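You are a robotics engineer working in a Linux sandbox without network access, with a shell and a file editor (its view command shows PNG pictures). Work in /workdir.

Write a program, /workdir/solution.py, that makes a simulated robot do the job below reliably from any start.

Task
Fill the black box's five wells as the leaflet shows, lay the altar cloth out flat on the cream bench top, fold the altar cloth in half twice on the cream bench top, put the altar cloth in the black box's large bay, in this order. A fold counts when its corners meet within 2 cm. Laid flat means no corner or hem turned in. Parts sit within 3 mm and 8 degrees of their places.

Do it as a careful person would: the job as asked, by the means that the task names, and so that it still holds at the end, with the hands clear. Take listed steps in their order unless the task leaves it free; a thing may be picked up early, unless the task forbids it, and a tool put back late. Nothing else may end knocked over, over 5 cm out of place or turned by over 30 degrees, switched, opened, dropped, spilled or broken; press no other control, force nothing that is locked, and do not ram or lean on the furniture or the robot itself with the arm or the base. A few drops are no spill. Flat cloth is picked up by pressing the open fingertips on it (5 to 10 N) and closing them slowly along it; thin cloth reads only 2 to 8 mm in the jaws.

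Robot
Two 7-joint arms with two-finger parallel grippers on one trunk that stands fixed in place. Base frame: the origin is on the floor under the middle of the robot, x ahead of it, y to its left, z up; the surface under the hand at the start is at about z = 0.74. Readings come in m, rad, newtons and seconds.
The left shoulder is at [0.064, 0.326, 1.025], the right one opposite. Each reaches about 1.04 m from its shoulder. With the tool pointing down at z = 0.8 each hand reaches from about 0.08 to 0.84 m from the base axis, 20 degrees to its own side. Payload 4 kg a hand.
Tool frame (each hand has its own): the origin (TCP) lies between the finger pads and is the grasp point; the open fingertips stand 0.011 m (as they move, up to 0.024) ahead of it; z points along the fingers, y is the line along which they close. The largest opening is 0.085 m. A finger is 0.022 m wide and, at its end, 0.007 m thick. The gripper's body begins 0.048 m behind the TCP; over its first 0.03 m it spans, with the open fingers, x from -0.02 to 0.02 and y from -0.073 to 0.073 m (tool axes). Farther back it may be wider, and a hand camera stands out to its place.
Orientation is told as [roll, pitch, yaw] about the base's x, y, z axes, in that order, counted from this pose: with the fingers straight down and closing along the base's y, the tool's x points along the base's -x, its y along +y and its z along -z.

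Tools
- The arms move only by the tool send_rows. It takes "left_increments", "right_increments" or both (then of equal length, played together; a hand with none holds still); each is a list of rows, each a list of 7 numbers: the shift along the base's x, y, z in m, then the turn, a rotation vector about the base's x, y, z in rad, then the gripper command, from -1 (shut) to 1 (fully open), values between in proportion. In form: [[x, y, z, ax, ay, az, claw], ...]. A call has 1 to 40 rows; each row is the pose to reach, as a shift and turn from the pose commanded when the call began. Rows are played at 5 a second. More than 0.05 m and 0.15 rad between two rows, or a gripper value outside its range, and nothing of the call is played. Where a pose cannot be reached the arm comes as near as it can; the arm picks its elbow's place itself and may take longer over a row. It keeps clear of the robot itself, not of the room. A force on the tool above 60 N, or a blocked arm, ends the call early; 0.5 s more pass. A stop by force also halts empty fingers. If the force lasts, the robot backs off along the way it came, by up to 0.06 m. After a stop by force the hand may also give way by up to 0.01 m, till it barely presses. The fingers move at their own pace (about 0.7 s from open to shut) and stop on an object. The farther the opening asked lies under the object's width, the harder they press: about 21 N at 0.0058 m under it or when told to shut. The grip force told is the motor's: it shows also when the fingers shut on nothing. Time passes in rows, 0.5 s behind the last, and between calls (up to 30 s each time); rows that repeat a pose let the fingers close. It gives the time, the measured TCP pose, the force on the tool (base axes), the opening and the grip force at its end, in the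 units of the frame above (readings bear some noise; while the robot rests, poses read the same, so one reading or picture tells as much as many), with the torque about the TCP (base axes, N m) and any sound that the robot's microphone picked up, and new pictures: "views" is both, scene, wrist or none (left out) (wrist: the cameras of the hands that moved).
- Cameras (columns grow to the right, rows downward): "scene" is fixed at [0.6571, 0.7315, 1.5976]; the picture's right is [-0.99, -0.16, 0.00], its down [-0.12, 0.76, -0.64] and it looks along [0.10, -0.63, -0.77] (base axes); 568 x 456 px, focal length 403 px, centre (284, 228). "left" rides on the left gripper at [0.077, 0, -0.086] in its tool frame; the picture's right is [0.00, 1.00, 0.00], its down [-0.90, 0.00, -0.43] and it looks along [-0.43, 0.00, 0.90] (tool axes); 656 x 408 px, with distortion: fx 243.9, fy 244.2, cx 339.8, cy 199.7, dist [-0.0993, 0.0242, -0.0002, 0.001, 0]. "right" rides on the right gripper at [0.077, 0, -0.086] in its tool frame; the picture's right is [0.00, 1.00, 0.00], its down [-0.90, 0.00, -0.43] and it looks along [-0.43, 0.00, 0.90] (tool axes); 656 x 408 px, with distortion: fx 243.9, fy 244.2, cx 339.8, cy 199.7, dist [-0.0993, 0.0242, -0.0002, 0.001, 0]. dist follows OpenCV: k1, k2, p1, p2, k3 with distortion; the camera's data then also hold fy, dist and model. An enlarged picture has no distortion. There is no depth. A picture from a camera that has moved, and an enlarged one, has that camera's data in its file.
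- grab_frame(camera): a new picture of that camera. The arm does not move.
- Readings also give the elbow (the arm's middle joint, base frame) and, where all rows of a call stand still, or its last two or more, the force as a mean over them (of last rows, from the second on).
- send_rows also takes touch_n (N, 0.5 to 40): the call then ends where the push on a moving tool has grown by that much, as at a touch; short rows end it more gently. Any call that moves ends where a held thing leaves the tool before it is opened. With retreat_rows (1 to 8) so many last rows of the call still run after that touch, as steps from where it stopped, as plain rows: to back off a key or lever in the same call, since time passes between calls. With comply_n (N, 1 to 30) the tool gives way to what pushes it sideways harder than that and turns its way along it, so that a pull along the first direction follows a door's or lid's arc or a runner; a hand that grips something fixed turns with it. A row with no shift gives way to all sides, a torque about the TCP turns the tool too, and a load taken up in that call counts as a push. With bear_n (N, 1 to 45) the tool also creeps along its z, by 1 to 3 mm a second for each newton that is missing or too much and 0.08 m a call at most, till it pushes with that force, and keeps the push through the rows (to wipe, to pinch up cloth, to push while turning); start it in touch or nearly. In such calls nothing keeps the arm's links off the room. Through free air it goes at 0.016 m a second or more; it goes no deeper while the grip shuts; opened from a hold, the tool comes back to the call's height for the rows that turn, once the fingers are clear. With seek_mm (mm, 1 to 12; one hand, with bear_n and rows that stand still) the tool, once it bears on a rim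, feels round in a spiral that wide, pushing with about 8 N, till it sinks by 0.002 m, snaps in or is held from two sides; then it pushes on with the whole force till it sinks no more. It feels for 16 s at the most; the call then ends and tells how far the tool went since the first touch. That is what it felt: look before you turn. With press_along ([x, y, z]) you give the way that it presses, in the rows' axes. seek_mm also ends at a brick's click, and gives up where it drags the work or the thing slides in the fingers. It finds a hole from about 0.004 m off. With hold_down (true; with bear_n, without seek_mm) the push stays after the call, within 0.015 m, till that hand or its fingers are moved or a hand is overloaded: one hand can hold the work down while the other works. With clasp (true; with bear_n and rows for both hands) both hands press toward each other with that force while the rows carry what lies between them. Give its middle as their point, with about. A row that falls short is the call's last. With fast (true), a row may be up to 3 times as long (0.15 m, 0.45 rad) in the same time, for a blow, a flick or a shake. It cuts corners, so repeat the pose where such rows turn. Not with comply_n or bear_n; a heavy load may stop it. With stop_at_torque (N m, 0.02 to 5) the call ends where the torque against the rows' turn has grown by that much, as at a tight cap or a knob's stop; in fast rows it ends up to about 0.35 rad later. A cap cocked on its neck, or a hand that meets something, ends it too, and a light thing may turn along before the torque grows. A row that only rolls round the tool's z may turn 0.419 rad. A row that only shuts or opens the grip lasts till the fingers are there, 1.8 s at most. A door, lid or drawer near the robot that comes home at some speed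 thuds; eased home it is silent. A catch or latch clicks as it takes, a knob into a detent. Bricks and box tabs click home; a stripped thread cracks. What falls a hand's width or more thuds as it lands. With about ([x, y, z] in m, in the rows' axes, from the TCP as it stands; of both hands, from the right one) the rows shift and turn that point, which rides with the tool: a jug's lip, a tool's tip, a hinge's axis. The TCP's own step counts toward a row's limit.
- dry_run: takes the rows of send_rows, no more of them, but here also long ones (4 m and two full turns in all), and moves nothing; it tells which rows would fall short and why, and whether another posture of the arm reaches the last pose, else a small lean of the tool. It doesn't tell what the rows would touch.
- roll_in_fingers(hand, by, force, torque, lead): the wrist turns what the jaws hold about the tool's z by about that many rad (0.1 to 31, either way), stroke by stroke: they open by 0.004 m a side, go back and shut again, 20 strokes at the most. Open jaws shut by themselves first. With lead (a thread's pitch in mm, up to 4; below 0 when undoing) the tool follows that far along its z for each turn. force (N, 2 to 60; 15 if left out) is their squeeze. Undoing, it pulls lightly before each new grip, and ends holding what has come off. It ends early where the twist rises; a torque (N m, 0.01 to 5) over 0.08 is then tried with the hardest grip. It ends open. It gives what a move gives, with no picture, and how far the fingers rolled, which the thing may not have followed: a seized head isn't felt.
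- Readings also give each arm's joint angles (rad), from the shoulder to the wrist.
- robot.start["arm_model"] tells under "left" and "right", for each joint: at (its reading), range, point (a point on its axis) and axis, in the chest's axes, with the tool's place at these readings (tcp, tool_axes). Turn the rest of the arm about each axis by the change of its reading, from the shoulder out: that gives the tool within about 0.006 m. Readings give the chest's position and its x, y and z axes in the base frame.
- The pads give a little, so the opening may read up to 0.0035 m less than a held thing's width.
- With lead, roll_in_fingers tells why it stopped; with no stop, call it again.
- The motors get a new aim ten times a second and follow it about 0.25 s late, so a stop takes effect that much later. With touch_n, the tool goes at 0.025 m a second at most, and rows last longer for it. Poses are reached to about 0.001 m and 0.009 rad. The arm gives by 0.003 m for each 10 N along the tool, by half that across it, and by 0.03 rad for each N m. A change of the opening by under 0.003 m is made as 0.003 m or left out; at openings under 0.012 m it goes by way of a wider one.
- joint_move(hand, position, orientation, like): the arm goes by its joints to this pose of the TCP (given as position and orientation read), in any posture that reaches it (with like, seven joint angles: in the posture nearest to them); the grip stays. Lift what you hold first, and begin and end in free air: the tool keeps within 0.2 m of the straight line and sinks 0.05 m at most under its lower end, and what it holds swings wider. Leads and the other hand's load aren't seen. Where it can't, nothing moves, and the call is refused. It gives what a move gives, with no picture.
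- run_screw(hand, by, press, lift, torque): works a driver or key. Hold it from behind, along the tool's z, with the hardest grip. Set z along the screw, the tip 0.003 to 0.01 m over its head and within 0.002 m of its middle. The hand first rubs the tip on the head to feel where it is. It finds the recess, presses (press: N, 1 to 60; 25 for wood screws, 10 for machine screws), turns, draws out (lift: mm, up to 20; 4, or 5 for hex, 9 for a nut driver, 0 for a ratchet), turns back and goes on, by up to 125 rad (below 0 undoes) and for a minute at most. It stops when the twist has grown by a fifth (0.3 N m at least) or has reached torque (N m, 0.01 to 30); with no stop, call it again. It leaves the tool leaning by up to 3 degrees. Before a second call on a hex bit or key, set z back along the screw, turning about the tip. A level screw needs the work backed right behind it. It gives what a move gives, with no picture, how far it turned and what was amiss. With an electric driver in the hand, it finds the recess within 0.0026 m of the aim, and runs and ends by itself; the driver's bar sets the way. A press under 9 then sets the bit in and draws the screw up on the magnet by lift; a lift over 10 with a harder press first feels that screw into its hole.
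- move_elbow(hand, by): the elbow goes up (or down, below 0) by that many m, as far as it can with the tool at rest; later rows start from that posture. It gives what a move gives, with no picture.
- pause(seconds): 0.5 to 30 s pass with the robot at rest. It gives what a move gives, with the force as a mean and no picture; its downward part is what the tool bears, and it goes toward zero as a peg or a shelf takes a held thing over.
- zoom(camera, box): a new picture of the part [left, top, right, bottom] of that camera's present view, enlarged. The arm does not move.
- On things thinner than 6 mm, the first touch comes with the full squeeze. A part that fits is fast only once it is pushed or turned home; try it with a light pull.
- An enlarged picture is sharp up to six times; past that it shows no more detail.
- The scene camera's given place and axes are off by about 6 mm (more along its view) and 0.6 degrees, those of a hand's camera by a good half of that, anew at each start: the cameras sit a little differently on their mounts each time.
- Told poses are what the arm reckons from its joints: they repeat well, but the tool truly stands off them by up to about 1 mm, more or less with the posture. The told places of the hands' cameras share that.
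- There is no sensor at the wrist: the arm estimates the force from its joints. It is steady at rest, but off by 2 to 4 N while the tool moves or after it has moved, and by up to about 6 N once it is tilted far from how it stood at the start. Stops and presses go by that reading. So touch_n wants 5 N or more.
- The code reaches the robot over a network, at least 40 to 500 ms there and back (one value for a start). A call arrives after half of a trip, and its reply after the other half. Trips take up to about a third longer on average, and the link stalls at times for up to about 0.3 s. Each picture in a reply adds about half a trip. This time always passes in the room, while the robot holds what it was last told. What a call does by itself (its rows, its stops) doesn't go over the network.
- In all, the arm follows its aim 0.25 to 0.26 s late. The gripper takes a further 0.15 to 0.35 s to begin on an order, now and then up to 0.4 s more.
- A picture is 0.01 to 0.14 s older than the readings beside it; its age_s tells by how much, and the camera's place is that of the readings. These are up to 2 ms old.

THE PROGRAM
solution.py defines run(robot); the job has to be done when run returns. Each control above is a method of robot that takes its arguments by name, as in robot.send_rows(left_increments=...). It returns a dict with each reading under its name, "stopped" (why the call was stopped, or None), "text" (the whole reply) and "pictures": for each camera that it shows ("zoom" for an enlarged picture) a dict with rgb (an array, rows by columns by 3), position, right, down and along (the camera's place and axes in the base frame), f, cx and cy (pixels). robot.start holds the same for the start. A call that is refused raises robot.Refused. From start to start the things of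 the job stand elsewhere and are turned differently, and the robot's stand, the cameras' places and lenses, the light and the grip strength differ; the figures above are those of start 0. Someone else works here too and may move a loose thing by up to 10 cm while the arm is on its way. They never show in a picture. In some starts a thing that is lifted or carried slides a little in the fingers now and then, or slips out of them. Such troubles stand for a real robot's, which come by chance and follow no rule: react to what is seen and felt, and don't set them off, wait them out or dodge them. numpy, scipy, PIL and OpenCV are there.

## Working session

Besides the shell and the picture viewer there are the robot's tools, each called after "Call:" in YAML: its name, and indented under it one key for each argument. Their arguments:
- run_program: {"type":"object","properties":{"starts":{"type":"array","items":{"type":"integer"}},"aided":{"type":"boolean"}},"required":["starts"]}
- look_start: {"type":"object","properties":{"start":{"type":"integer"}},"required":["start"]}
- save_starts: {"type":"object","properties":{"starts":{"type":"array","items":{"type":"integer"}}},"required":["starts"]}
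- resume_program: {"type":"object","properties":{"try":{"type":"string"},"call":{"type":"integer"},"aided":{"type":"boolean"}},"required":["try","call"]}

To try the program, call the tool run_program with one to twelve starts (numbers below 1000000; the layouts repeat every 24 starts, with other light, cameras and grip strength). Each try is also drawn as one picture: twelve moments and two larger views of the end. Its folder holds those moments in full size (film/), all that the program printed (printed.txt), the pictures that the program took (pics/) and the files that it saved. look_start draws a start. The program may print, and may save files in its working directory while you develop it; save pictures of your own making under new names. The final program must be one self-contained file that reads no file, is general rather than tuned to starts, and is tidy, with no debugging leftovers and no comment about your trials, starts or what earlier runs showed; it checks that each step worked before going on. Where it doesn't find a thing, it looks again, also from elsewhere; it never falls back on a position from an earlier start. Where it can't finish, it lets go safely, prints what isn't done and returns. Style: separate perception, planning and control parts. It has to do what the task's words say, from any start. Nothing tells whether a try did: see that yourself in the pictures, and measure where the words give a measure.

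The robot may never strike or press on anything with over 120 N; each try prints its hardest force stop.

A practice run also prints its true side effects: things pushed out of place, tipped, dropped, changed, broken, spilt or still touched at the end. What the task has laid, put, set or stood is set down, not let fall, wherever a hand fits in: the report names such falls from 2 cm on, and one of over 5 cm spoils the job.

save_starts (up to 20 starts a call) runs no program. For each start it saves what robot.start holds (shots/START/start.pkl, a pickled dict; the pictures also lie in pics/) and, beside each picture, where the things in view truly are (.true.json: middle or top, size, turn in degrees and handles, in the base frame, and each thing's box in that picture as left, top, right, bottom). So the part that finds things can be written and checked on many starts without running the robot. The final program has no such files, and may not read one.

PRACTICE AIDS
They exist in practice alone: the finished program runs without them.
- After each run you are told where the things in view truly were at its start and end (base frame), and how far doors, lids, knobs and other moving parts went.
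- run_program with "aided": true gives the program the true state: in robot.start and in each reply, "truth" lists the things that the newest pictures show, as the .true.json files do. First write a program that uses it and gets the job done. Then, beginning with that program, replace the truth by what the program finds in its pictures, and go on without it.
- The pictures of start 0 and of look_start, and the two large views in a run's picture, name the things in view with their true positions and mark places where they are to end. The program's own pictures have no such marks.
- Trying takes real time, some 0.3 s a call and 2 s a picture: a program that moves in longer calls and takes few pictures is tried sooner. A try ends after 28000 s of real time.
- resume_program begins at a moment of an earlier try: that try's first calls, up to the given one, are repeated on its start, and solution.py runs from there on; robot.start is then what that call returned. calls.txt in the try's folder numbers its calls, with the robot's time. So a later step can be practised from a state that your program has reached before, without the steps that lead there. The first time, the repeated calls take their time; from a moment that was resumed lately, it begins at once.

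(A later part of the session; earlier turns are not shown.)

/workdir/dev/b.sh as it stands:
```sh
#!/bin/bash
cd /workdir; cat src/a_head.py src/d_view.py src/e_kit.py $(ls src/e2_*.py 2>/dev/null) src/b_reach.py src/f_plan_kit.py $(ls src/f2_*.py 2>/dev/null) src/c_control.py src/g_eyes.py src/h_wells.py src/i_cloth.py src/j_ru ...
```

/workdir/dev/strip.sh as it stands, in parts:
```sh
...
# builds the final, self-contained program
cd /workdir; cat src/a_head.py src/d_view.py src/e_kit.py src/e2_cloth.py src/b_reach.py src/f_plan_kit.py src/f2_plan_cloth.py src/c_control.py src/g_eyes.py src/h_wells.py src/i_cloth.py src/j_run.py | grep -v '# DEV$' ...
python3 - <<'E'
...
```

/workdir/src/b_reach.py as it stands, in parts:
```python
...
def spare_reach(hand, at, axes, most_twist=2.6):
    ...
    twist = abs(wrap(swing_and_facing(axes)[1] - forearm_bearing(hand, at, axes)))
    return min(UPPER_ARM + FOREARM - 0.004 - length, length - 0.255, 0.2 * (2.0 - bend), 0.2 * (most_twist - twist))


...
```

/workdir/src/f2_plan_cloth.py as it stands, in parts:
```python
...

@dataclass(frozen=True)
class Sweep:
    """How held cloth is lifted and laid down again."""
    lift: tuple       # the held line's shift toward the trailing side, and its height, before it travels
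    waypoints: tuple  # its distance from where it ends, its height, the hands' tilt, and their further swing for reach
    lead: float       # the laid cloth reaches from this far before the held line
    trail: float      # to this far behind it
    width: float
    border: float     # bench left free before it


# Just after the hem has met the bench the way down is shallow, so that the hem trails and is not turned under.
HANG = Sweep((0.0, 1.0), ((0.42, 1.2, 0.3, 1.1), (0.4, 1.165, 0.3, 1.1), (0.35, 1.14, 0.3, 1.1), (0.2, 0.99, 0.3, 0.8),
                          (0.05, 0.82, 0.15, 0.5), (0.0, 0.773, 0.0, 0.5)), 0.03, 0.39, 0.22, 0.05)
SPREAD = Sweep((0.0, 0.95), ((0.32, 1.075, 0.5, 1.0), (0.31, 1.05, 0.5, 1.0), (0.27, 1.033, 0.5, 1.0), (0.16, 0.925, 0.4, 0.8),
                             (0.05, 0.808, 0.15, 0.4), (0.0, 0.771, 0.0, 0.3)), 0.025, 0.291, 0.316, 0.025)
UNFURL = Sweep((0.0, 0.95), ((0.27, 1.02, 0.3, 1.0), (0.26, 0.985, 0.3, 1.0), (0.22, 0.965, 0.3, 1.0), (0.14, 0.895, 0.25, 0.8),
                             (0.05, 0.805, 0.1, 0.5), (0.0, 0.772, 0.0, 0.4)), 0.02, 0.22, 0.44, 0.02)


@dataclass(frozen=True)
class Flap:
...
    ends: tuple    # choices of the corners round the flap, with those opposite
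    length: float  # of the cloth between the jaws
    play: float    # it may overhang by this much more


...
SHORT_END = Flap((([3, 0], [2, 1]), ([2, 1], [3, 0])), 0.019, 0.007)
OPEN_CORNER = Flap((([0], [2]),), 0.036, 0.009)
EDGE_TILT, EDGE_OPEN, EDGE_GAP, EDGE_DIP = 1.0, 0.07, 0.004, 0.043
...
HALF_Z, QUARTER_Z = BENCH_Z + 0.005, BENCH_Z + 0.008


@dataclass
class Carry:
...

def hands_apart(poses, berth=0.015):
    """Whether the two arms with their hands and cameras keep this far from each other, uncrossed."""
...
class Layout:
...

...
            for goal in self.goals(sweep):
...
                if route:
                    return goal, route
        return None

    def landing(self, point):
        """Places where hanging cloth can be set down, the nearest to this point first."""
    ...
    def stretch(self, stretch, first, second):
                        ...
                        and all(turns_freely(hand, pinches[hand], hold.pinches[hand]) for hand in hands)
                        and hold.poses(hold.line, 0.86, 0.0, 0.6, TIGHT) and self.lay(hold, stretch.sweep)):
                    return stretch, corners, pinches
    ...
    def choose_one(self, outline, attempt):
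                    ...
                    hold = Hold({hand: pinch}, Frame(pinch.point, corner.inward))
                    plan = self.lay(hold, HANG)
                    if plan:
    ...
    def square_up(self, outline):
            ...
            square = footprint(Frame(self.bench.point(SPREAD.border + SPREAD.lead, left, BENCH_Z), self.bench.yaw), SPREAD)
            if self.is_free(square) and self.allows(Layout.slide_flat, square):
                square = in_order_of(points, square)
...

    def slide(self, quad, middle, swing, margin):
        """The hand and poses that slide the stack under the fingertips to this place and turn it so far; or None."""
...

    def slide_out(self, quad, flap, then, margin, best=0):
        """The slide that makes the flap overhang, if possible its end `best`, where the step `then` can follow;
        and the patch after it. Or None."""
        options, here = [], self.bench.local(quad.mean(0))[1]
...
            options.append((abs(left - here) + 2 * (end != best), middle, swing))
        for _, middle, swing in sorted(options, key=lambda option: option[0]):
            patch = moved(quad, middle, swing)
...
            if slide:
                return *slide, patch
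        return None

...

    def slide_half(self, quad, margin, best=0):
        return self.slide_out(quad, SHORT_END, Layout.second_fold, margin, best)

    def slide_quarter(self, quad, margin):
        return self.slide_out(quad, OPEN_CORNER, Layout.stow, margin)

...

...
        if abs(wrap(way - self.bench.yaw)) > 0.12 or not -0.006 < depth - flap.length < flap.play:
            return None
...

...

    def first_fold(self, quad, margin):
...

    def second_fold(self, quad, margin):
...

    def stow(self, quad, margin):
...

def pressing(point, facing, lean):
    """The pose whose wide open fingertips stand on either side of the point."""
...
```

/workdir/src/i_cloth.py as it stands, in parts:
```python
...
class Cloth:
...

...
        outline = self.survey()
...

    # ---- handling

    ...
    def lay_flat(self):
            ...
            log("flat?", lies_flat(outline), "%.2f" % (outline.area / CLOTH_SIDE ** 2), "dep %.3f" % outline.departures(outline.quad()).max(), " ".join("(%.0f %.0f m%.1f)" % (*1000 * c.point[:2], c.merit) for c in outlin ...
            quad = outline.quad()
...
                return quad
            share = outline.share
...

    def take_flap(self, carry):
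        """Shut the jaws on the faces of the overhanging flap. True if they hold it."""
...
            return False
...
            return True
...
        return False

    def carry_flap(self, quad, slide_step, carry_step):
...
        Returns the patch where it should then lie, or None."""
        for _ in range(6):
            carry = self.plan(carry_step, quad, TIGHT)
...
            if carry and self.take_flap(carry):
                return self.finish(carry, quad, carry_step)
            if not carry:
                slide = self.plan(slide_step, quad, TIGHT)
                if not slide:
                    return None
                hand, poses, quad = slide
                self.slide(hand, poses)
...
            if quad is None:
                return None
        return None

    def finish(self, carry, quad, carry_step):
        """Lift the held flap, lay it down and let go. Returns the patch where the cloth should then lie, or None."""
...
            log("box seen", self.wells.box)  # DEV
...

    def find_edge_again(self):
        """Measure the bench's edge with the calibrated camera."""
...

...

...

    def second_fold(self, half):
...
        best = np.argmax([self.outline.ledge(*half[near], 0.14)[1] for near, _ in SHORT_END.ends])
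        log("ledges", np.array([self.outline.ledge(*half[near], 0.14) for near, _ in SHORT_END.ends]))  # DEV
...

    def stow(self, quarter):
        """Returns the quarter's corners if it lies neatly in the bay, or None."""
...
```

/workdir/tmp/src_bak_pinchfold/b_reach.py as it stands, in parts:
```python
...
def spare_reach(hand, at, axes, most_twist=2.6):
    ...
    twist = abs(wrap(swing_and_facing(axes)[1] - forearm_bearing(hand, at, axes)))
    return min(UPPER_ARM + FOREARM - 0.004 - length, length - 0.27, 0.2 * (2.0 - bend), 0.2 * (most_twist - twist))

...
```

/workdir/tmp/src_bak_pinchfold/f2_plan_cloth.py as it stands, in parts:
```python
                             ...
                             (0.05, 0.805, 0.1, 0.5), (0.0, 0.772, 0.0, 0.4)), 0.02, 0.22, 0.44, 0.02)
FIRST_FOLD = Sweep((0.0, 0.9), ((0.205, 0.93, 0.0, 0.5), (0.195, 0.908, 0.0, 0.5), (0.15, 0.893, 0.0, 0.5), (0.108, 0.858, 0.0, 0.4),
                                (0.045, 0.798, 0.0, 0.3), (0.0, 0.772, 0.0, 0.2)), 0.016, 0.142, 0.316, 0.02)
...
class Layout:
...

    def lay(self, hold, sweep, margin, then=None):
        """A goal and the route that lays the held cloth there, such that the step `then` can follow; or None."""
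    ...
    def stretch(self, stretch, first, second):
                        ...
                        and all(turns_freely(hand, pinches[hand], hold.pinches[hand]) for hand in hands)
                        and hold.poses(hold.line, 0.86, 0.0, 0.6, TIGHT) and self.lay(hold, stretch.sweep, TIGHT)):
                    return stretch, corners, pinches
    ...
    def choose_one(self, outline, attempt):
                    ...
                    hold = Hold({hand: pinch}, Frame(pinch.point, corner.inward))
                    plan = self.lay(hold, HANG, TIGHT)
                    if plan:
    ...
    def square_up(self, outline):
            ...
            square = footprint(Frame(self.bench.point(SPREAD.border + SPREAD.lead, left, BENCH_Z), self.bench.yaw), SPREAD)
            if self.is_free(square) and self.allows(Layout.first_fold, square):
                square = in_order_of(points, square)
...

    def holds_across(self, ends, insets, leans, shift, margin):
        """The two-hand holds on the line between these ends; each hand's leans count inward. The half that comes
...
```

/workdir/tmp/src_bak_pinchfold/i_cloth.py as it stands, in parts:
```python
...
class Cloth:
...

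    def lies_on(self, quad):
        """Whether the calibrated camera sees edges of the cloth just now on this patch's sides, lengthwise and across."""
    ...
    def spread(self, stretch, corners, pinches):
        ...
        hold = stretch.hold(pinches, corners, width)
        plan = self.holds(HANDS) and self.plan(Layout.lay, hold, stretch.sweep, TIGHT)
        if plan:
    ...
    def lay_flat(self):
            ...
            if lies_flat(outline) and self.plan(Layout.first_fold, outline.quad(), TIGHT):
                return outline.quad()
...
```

```bash
cd /workdir && cp -r src tmp/src_bak_pinchfold && python3 - <<'E'
def sub(f,a,b):
    s=open(f).read(); assert s.count(a)==1,(f,a,s.count(a)); open(f,'w').write(s.replace(a,b))
def cut(f,a,b,new):
    s=open(f).read(); assert s.count(a)==1,(f,a,s.count(a)); i=s.index(a); j=s.index(b,i); open(f,'w').write(s[:i]+new+s[j:])
P='src/f2_plan_cloth.py'; C='src/i_cloth.py'
sub('src/b_reach.py','length - 0.27','length - 0.255')
cut(P,'FIRST_FOLD = Sweep','\n\n@dataclass(frozen=True)\nclass Flap','')
cut(P,'@dataclass(frozen=True)\nclass Flap','def hands_apart','''@dataclass(frozen=True)
class Flap:
    """A part of the cloth that is slid out over the bench's edge, to be taken by its faces."""
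    ends: tuple    # choices of the corners round the flap, with those opposite
    length: float  # of the cloth between the jaws
    play: float    # it may overhang by this much more


HEM = Flap((([0, 1], [3, 2]), ([1, 2], [0, 3]), ([2, 3], [1, 0]), ([3, 0], [2, 1])), 0.019, 0.012)
SHORT_END = Flap((([3, 0], [2, 1]), ([2, 1], [3, 0])), 0.019, 0.007)
OPEN_CORNER = Flap((([0], [2]),), 0.036, 0.009)
EDGE_TILT, EDGE_OPEN, EDGE_GAP, EDGE_DIP = 1.0, 0.07, 0.004, 0.043
HEM_SEAT = 0.13                          # from the middle of a hem to each hand
HEM_BEND, END_BEND = 0.016, 0.016        # a flap that is let go falls this much further than its held length
SLIDE_LAG, SLIDE_LAG_TURN = 0.003, 0.03  # of the cloth behind the fingertips that slide it
HALF_Z, QUARTER_Z = BENCH_Z + 0.005, BENCH_Z + 0.008


@dataclass
class Carry:
    """The poses {hand: pose} for taking a flap, lifting it, laying it down and drawing away with this opening;
    and where the cloth then lies."""
    grip: list
    lift: list
    lay: list
    leave: list
    opening: float
    patch: np.ndarray

    @classmethod
    def along(cls, routes, lifts, opening, patch):
        """From each hand's poses: five for the grip, so many for the lift, the rest but two for laying down."""
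        poses = [dict(zip(routes, together)) for together in zip(*routes.values())]
        return cls(poses[:5], poses[5:5 + lifts], poses[5 + lifts:-2], poses[-2:], opening, patch)


def tipped(way, angle):
    """The turn that swings downward fingers toward this bearing."""
    return turn(-angle * heading(way + PI / 2))


def by_tips(point, way, tilt, side, splay=0.0, opening=0.0):
    """The pose with the lower fingertip at the point. The fingers tilt toward `way` and close in that upright plane,
    unless they have taken the flap turned aside by `splay`."""
    axes = tipped(way, tilt - EDGE_TILT) @ tipped(way + splay, EDGE_TILT) @ tool(way + splay + side * PI / 2)
    return point + opening / 2 * np.sign(axes[2, 1]) * axes[:, 1] - (0.024 - 1.6 * opening ** 2) * axes[:, 2], axes


def edge_grip(hand, lip, side, splay, margin):
    """The poses that bring the lower finger in under the flap, raise it and shut the jaws; or None."""
    grip = [by_tips(lip.point(ahead, 0, lip.origin[2] + rise), lip.yaw, EDGE_TILT, side, splay, opening)
            for ahead, rise, opening in ((-0.035, 0.02, EDGE_OPEN), (-0.035, -EDGE_DIP, EDGE_OPEN),
                                         (0, -EDGE_DIP, EDGE_OPEN), (0, 0, EDGE_OPEN), (0, 0.003, 0.0))]
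    return grip if all(spare_reach(hand, *pose) > margin for pose in grip) else None


def tips_route(hand, stations, side, splay, margin, **limits):
    """The poses for these stations (point, way, least tilt, greatest tilt), or None if one is out of reach."""
    route = [next((pose for pose in (by_tips(point, way, tilt, side, splay) for tilt in np.arange(least, most + 0.01, 0.05))
                   if spare_reach(hand, *pose, **limits) > margin), None) for point, way, least, most in stations]
    return route if all(route) else None


''')
cut(P,'    def holds_across','    def slide(self','')
sub(P,'self.allows(Layout.first_fold, square)','self.allows(Layout.slide_flat, square)')
cut(P,'    def slide_out','def pressing','''    def slide_out(self, quad, flap, then, margin, best=0):
        """The slide that makes the flap overhang, if possible its end `best`, where the step `then` can follow;
        and the patch after it. Or None."""
        options, here = [], self.bench.local(quad.mean(0))[1]
        overhang = flap.length + EDGE_GAP + flap.play / 2 - 0.003
        for (end, (near, far)), left in itertools.product(enumerate(flap.ends), np.r_[here, np.arange(-0.6, 0.61, 0.02)]):
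            tip, back = quad[near].mean(0), quad[far].mean(0)
            across = bearing(quad[near[1]] - quad[near[0]]) + PI / 2 if flap is HEM else bearing(back - tip)
            swing = wrap(self.bench.yaw - across)
            middle = self.bench.point(span(tip, back) / 2 - overhang, left, BENCH_Z)
            options.append((abs(left - here) + 2 * (end != best), middle, swing))
        for _, middle, swing in sorted(options, key=lambda option: option[0]):
            patch = moved(quad, middle, swing)
            slide = self.is_free(patch, -0.06, 0.025) and then(self, patch, margin + 0.008) and self.slide(quad, middle, swing, margin)
            if slide:
                return *slide, patch
        return None

    def slide_flat(self, quad, margin):
        return self.slide_out(quad, HEM, Layout.first_fold, margin, HEM.ends.index(self.nearest_end(quad, HEM)))

    def slide_half(self, quad, margin, best=0):
        return self.slide_out(quad, SHORT_END, Layout.second_fold, margin, best)

    def slide_quarter(self, quad, margin):
        return self.slide_out(quad, OPEN_CORNER, Layout.stow, margin)

    def nearest_end(self, quad, flap):
        return min(flap.ends, key=lambda ends: self.bench.local(quad[ends[0]].mean(0))[0])

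    def lip(self, flap, tip, back, splay=0.0):
        """If the cloth from `back` to `tip` overhangs as the flap should: a frame where the fingertips meet on it."""
        way, depth = bearing(back - tip), -self.bench.local(tip)[0] - EDGE_GAP
        if abs(wrap(way - self.bench.yaw)) > 0.12 or not -0.006 < depth - flap.length < flap.play:
            return None
        held = min(depth - 0.011 * abs(np.sin(splay)), flap.length)
        return Frame(at_height(tip + held * heading(way), BENCH_Z + 0.002), way)

    def double(self, hand, flap, tip, back, bend, splay, margin):
        """One hand's poses that take the overhanging tip, lay it on the point `back` and draw away; or None."""
        lip, side = self.lip(flap, tip, back, splay), -OUTWARD[hand]
        if not lip:
            return None
        crease, arm = span(lip.origin, back) - CLOTH_SIDE / 2, CLOTH_SIDE / 2 - span(tip, lip.origin) - bend
        stations = [(lip.point(crease + ahead * arm, 0, back[2] + rise * arm), lip.yaw, tilt, tilt + 0.25)
                    for ahead, rise, tilt in ((-0.63, 0.68, 0.7), (0, 1.05, 0.3), (0.63, 0.65, 0.25), (1, 0.115, 0.25))]
        grip = edge_grip(hand, lip, side, splay, margin)
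        route = grip and tips_route(hand, stations, side, splay, margin + 0.02)
        if not route:
            return None
        at, axes = route[-1]
        return grip + route + [(at + ahead * heading(lip.yaw) + rise * UP, axes) for ahead, rise in ((0.02, 0.008), (0.03, 0.05))]

    def first_fold(self, quad, margin):
        """The carry that lays the overhanging hem on the opposite one, or None. The crease joins the patch's first two corners."""
        hem, back = (quad[corners] for corners in self.nearest_end(quad, HEM))
        routes = {}
        for hand in HANDS:
            seats = [side.mean(0) + OUTWARD[hand] * HEM_SEAT * unit(side[0] - side[1]) for side in (hem, back)]
            splays = self.leans((0.0, 0.1, 0.2), (0.3, 0.4, -0.15, -0.3))
            routes[hand] = next(filter(None, (self.double(hand, HEM, *seats, HEM_BEND, OUTWARD[hand] * splay, margin)
                                              for splay in splays)), None)
            if not routes[hand]:
                return None
        patch = np.vstack([(hem + back) / 2, back[::-1]])
        carry = Carry.along(routes, 2, 0.04, patch + (HALF_Z - patch[0, 2]) * UP)
        return carry if all(map(hands_apart, carry.grip + carry.lift + carry.lay)) else None

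    def second_fold(self, quad, margin):
        """The carry that lays the half's overhanging end on its other one, or None. All layers end at the patch's first corner."""
        near, far = self.nearest_end(quad, SHORT_END)
        tip, back = quad[near].mean(0), quad[far].mean(0)
        creased = (quad[[1, 3]] + quad[[0, 2]]) / 2
        patch = np.array([quad[3], quad[0], *creased] if 3 in far else [quad[2], *creased[::-1], quad[1]])
        for hand in sorted(HANDS, key=lambda hand: span(tip, SHOULDER[hand])):
            route = self.double(hand, SHORT_END, tip, back, END_BEND, 0.0, margin + 0.01)
            if route:
                return Carry.along({hand: route}, 2, 0.04, patch + (QUARTER_Z - patch[0, 2]) * UP)
        return None

    def stow(self, quad, margin):
        """The carry that takes the quarter by its first corner and trails it across the bay toward the wells; or None."""
        hand, lip = self.box_hand, self.lip(OPEN_CORNER, quad[0], quad[2])
        if not lip:
            return None
        side = max((1, -1), key=lambda side: np.cos(self.box.yaw + side * 0.75 * PI - self.bench.yaw))
        bay = Frame(self.box.origin, self.box.yaw + side * 0.75 * PI)
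        stations = [(lip.point(0.05, 0, 0.847), lip.yaw, 0.75, 0.9), (lip.point(0.11, 0, 0.98), lip.yaw, 0.45, 0.8)]
        stations += [(bay.point(ahead, 0, z), bay.yaw, tilt, tilt + slack) for ahead, z, tilt, slack in (
            (0.07, 0.98, 0.45, 0.45), (0.1, 0.93, 0.45, 0.45), (0.084, 0.908, 0.45, 0.4), (0.036, 0.86, 0.45, 0.3),
            (-0.012, 0.806, 0.4, 0.2), (-0.053, 0.764, 0.3, 0.1))]
        grip, route = edge_grip(hand, lip, side, 0.0, margin), tips_route(hand, stations, side, 0.0, margin, most_twist=2.95)
        if not (grip and route):
            return None
        leave = [(route[-1][0] + rise * UP, route[-1][1]) for rise in (0.008, 0.07)]
        return Carry.along({hand: grip + route + leave}, 3, 0.025, moved(quad + 0.005 * UP, bay.origin, bay.yaw - lip.yaw))


''')
cut(P,'    def lay(self, hold, sweep, margin, then=None)','    def landing','''    def lay(self, hold, sweep):
        """A goal and the route that lays the held cloth there, or None."""
        if hold.poses(hold.line, sweep.lift[1], 0.0, sweep.waypoints[0][3], TIGHT):
            for goal in self.goals(sweep):
                route = hold.route(goal, sweep, TIGHT)
                if route:
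                    return goal, route
        return None

''')
sub(P,'self.lay(hold, stretch.sweep, TIGHT)','self.lay(hold, stretch.sweep)')
sub(P,'self.lay(hold, HANG, TIGHT)','self.lay(hold, HANG)')
sub(C,'hold, stretch.sweep, TIGHT)','hold, stretch.sweep)')
cut(C,'    def lies_on','    # ---- handling','''    def locate(self, model):
        """The corners of the cloth, which should have the model's shape and may overhang; None if it has another."""
        self.place = model.mean(0)
        if sides_of(model).min() < 0.75 * CLOTH_SIDE:
            return fit_patch(self.survey(0.3, model[0, 2]), model, self.bench)
        outline = self.survey()
        log("flat still?", lies_flat(outline), outline.share, outline.departures(outline.quad()).max(), outline.sure.mean(), outline.quad()[:, :2])  # DEV
        return outline.quad() if outline.share > 0.9 and outline.departures(outline.quad()).max() < 0.012 else None

''')
sub(C,'''            if lies_flat(outline) and self.plan(Layout.first_fold, outline.quad(), TIGHT):
                return outline.quad()''','''            quad = outline.quad()
            if lies_flat(outline) and self.bench.local(quad)[:, 0].min() > 0.004 and self.plan(Layout.slide_flat, quad, TIGHT):
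                return quad''')
cut(C,'    def first_fold','    def slide(self','')
cut(C,'    def take_flap','    def find_edge_again','''    def take_flap(self, carry):
        """Shut the jaws on the faces of the overhanging flap. True if they hold it."""
        arms, (before, low, under, raised, shut) = self.arms, carry.grip
        above = {hand: (at_height(at, OVER_CLOTH), axes) for hand, (at, axes) in before.items()}
        if not self.bring(above, OVER_CLOTH, EDGE_OPEN):
            return False
        if arms.move({hand: [Step(*before[hand]), Step(*low[hand]), Step(*under[hand], rows=2), Step(*raised[hand], rows=3), Step()]
                      for hand in above}):
            DEBUG and [self.eyes.look(hand) for hand in above]  # DEV
            arms.move({hand: [Step(*shut[hand], 0.0, rows=6), Step(rows=2)] for hand in above})
        log("flap", [(hand, arms.opening(hand), arms.force(hand)) for hand in above]); show(arms)  # DEV
        if self.holds(above):
            return True
        arms.move({hand: [Step(opening=EDGE_OPEN, rows=3), Step(*before[hand]), Step(*above[hand])] for hand in above})
        return False

    def carry_flap(self, quad, slide_step, carry_step):
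        """Slide the cloth until a flap overhangs, and carry it by that as the planning step says.
        Returns the patch where it should then lie, or None."""
        for _ in range(6):
            carry = self.plan(carry_step, quad, TIGHT)
            log("carry", carry_step.__name__, carry and list(carry.grip[0]), self.bench.local(quad))  # DEV
            if carry and self.take_flap(carry):
                return self.finish(carry, quad, carry_step)
            if not carry:
                slide = self.plan(slide_step, quad, TIGHT)
                if not slide:
                    return None
                hand, poses, quad = slide
                self.slide(hand, poses)
            quad = self.locate(quad)
            if quad is None:
                return None
        return None

    def finish(self, carry, quad, carry_step):
        """Lift the held flap, lay it down and let go. Returns the patch where the cloth should then lie, or None."""
        arms, held = self.arms, self.follow(carry.lift, 0.028)
        show(arms, "lifted %s" % held); DEBUG and [self.eyes.look(hand) for hand in carry.grip[0]]  # DEV
        if held and carry_step is Layout.stow and self.wells.note_box(self.eyes.look(self.wells.hand)):
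            log("box seen", self.wells.box)  # DEV
            carry = self.plan(carry_step, quad, 0.0) or carry
            carry.lay.insert(0, carry.lift[-1])
        held = held and self.follow(carry.lay, 0.02)
        show(arms, "laid %s" % held); DEBUG and [self.eyes.look(hand) for hand in carry.grip[0]]  # DEV
        if held:
            self.place, (first, last) = carry.patch.mean(0), carry.leave
            arms.move({hand: [Step(), Step(opening=0.014), Step(rows=3), Step(*first[hand], carry.opening, rows=4), Step(),
                              Step(*last[hand], rows=3), Step(at_height(last[hand][0], OVER_PARTS))] for hand in first})
        self.set_down()
        for hand in carry.grip[0]:
            arms.reset_posture(hand, *rest_pose(hand))
        show(arms, "left")  # DEV
        return carry.patch if held else None

''')
cut(C,'    def second_fold','    def stow','''    def fold(self, quad, slide_step, fold_step, open_corners):
        """Returns the folded cloth's corners if it lies neatly and the upper layer does not reach beyond the lower, or None."""
        patch = self.carry_flap(quad, slide_step, fold_step)
        quad = None if patch is None else self.measure(patch, open_corners)
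        log("beyond", quad is not None and beyond(patch, quad[open_corners]))  # DEV
        return quad if quad is not None and beyond(patch, quad[open_corners]).max() < 0.022 else None

    def first_fold(self, flat):
        return self.fold(flat, Layout.slide_flat, Layout.first_fold, [2, 3])

    def second_fold(self, half):
        """The lower layer takes the longer way round the new crease, so the end is taken at which it stands out."""
        best = np.argmax([self.outline.ledge(*half[near], 0.14)[1] for near, _ in SHORT_END.ends])
        log("ledges", np.array([self.outline.ledge(*half[near], 0.14) for near, _ in SHORT_END.ends]))  # DEV
        return self.fold(half, functools.partial(Layout.slide_half, best=best), Layout.second_fold, [0])

''')
E
cat > dev/e63.py <<'E'
DEBUG=True; STOP=9; LOUD[0]=True
def run(robot):
    A,E,W,C=boot3(robot); CAP[0]=A.reading['time_s']+120
    q=C.lay_flat(); C.first_fold(q)
E
dev/b.sh e63; cat dev/m13.py
```

```text
import sys,time; sys.path.insert(0,'dev'); from L import *
g=src('a_head','d_view','e_kit','e2_cloth','b_reach','f_plan_kit','f2_plan_cloth'); globals().update(g)
def world(s):
    T={}
    for f in glob.glob(f'shots/{s}/pics/*.true.json'):
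        j=json.load(open(f))
        for t in (j if isinstance(j,list) else j['things']): T[t['name']]=t
    b=T['cream bench top']; yaw=wrap(np.radians(b['yaw']),PI); top=np.array(b.get('top',b.get('centre')))
    bench=Frame(heading(yaw)*(top@heading(yaw)-0.36),yaw)
    bx=T['altar kit box']; by=np.radians(bx['yaw']); box=Frame(at_height(np.array(bx['centre'])-0.026*heading(by),0.745),by)
    return bench,box,np.array(T['altar cloth']['own_corners'])
def fmt(bench,plan):
    hold,goal,route=plan
    return '%s turn %.0f goal %s way %.0f'%({h[0]:(bench.local(p.point).round(2).tolist(),round(np.degrees(wrap(p.facing-bench.yaw))),round(p.lean,2)) for h,p in hold.pinches.items()},np.degrees(wrap(goal.yaw-hold.line.yaw)),bench.local(goal.origin).round(2).tolist(),np.degrees(wrap(goal.yaw-bench.yaw)))
if __name__=='__main__':
  for s in map(int,sys.argv[1:]):
    bench,box,c=world(s); L=Layout(bench,box,'right'); print('== start',s)
    C=[Corner(c[0],bench.yaw-1.0,1),Corner(c[1],bench.yaw+0.6,1),Corner(c[2]+0.15*heading(bench.yaw-1.9),bench.yaw+1.1,1)]
    for i in (0,1):
        t=time.process_time(); r=L.spread(C[i],C[i+1]); print('pair',i,bool(r),'%.1f s'%(time.process_time()-t))
        if not r: continue
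        hold=L.squared(r[1],r[0],TAUT_SPAN); goal,route=L.lay_flat(hold); print('  spread',fmt(bench,(hold,goal,route)))
        p=L.first_fold(footprint(goal,SPREAD),TIGHT); print('  fold1',fmt(bench,p))
        p=L.second_fold(footprint(p[1],FIRST_FOLD),TIGHT); print('  fold2',fmt(bench,p))
        p=L.stow(footprint(p[1],SECOND_FOLD),TIGHT); print('  stow',fmt(bench,p))
```

```bash
cd /workdir; ls; wc -l src/*; cat dev/e63.py; cat dev/b.sh
```

```text
dev
pics
runs
shots
solution.py
src
start0
tmp
    88 src/a_head.py
    68 src/b_reach.py
   123 src/c_control.py
   117 src/d_view.py
   200 src/e2_cloth.py
   350 src/e_kit.py
   496 src/f2_plan_cloth.py
   132 src/f_plan_kit.py
    40 src/g_eyes.py
   291 src/h_wells.py
   351 src/i_cloth.py
    47 src/j_run.py
    36 src/z_dev.py
  2339 total
DEBUG=True; STOP=9; LOUD[0]=True
def run(robot):
    A,E,W,C=boot3(robot); CAP[0]=A.reading['time_s']+120
    q=C.lay_flat(); C.first_fold(q)
#!/bin/bash
cd /workdir; cat src/a_head.py src/d_view.py src/e_kit.py $(ls src/e2_*.py 2>/dev/null) src/b_reach.py src/f_plan_kit.py $(ls src/f2_*.py 2>/dev/null) src/c_control.py src/g_eyes.py src/h_wells.py src/i_cloth.py src/j_run.py src/z_dev.py dev/$1.py > solution.py; python3 -c "import ast;ast.parse(open('solution.py').read())"
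```

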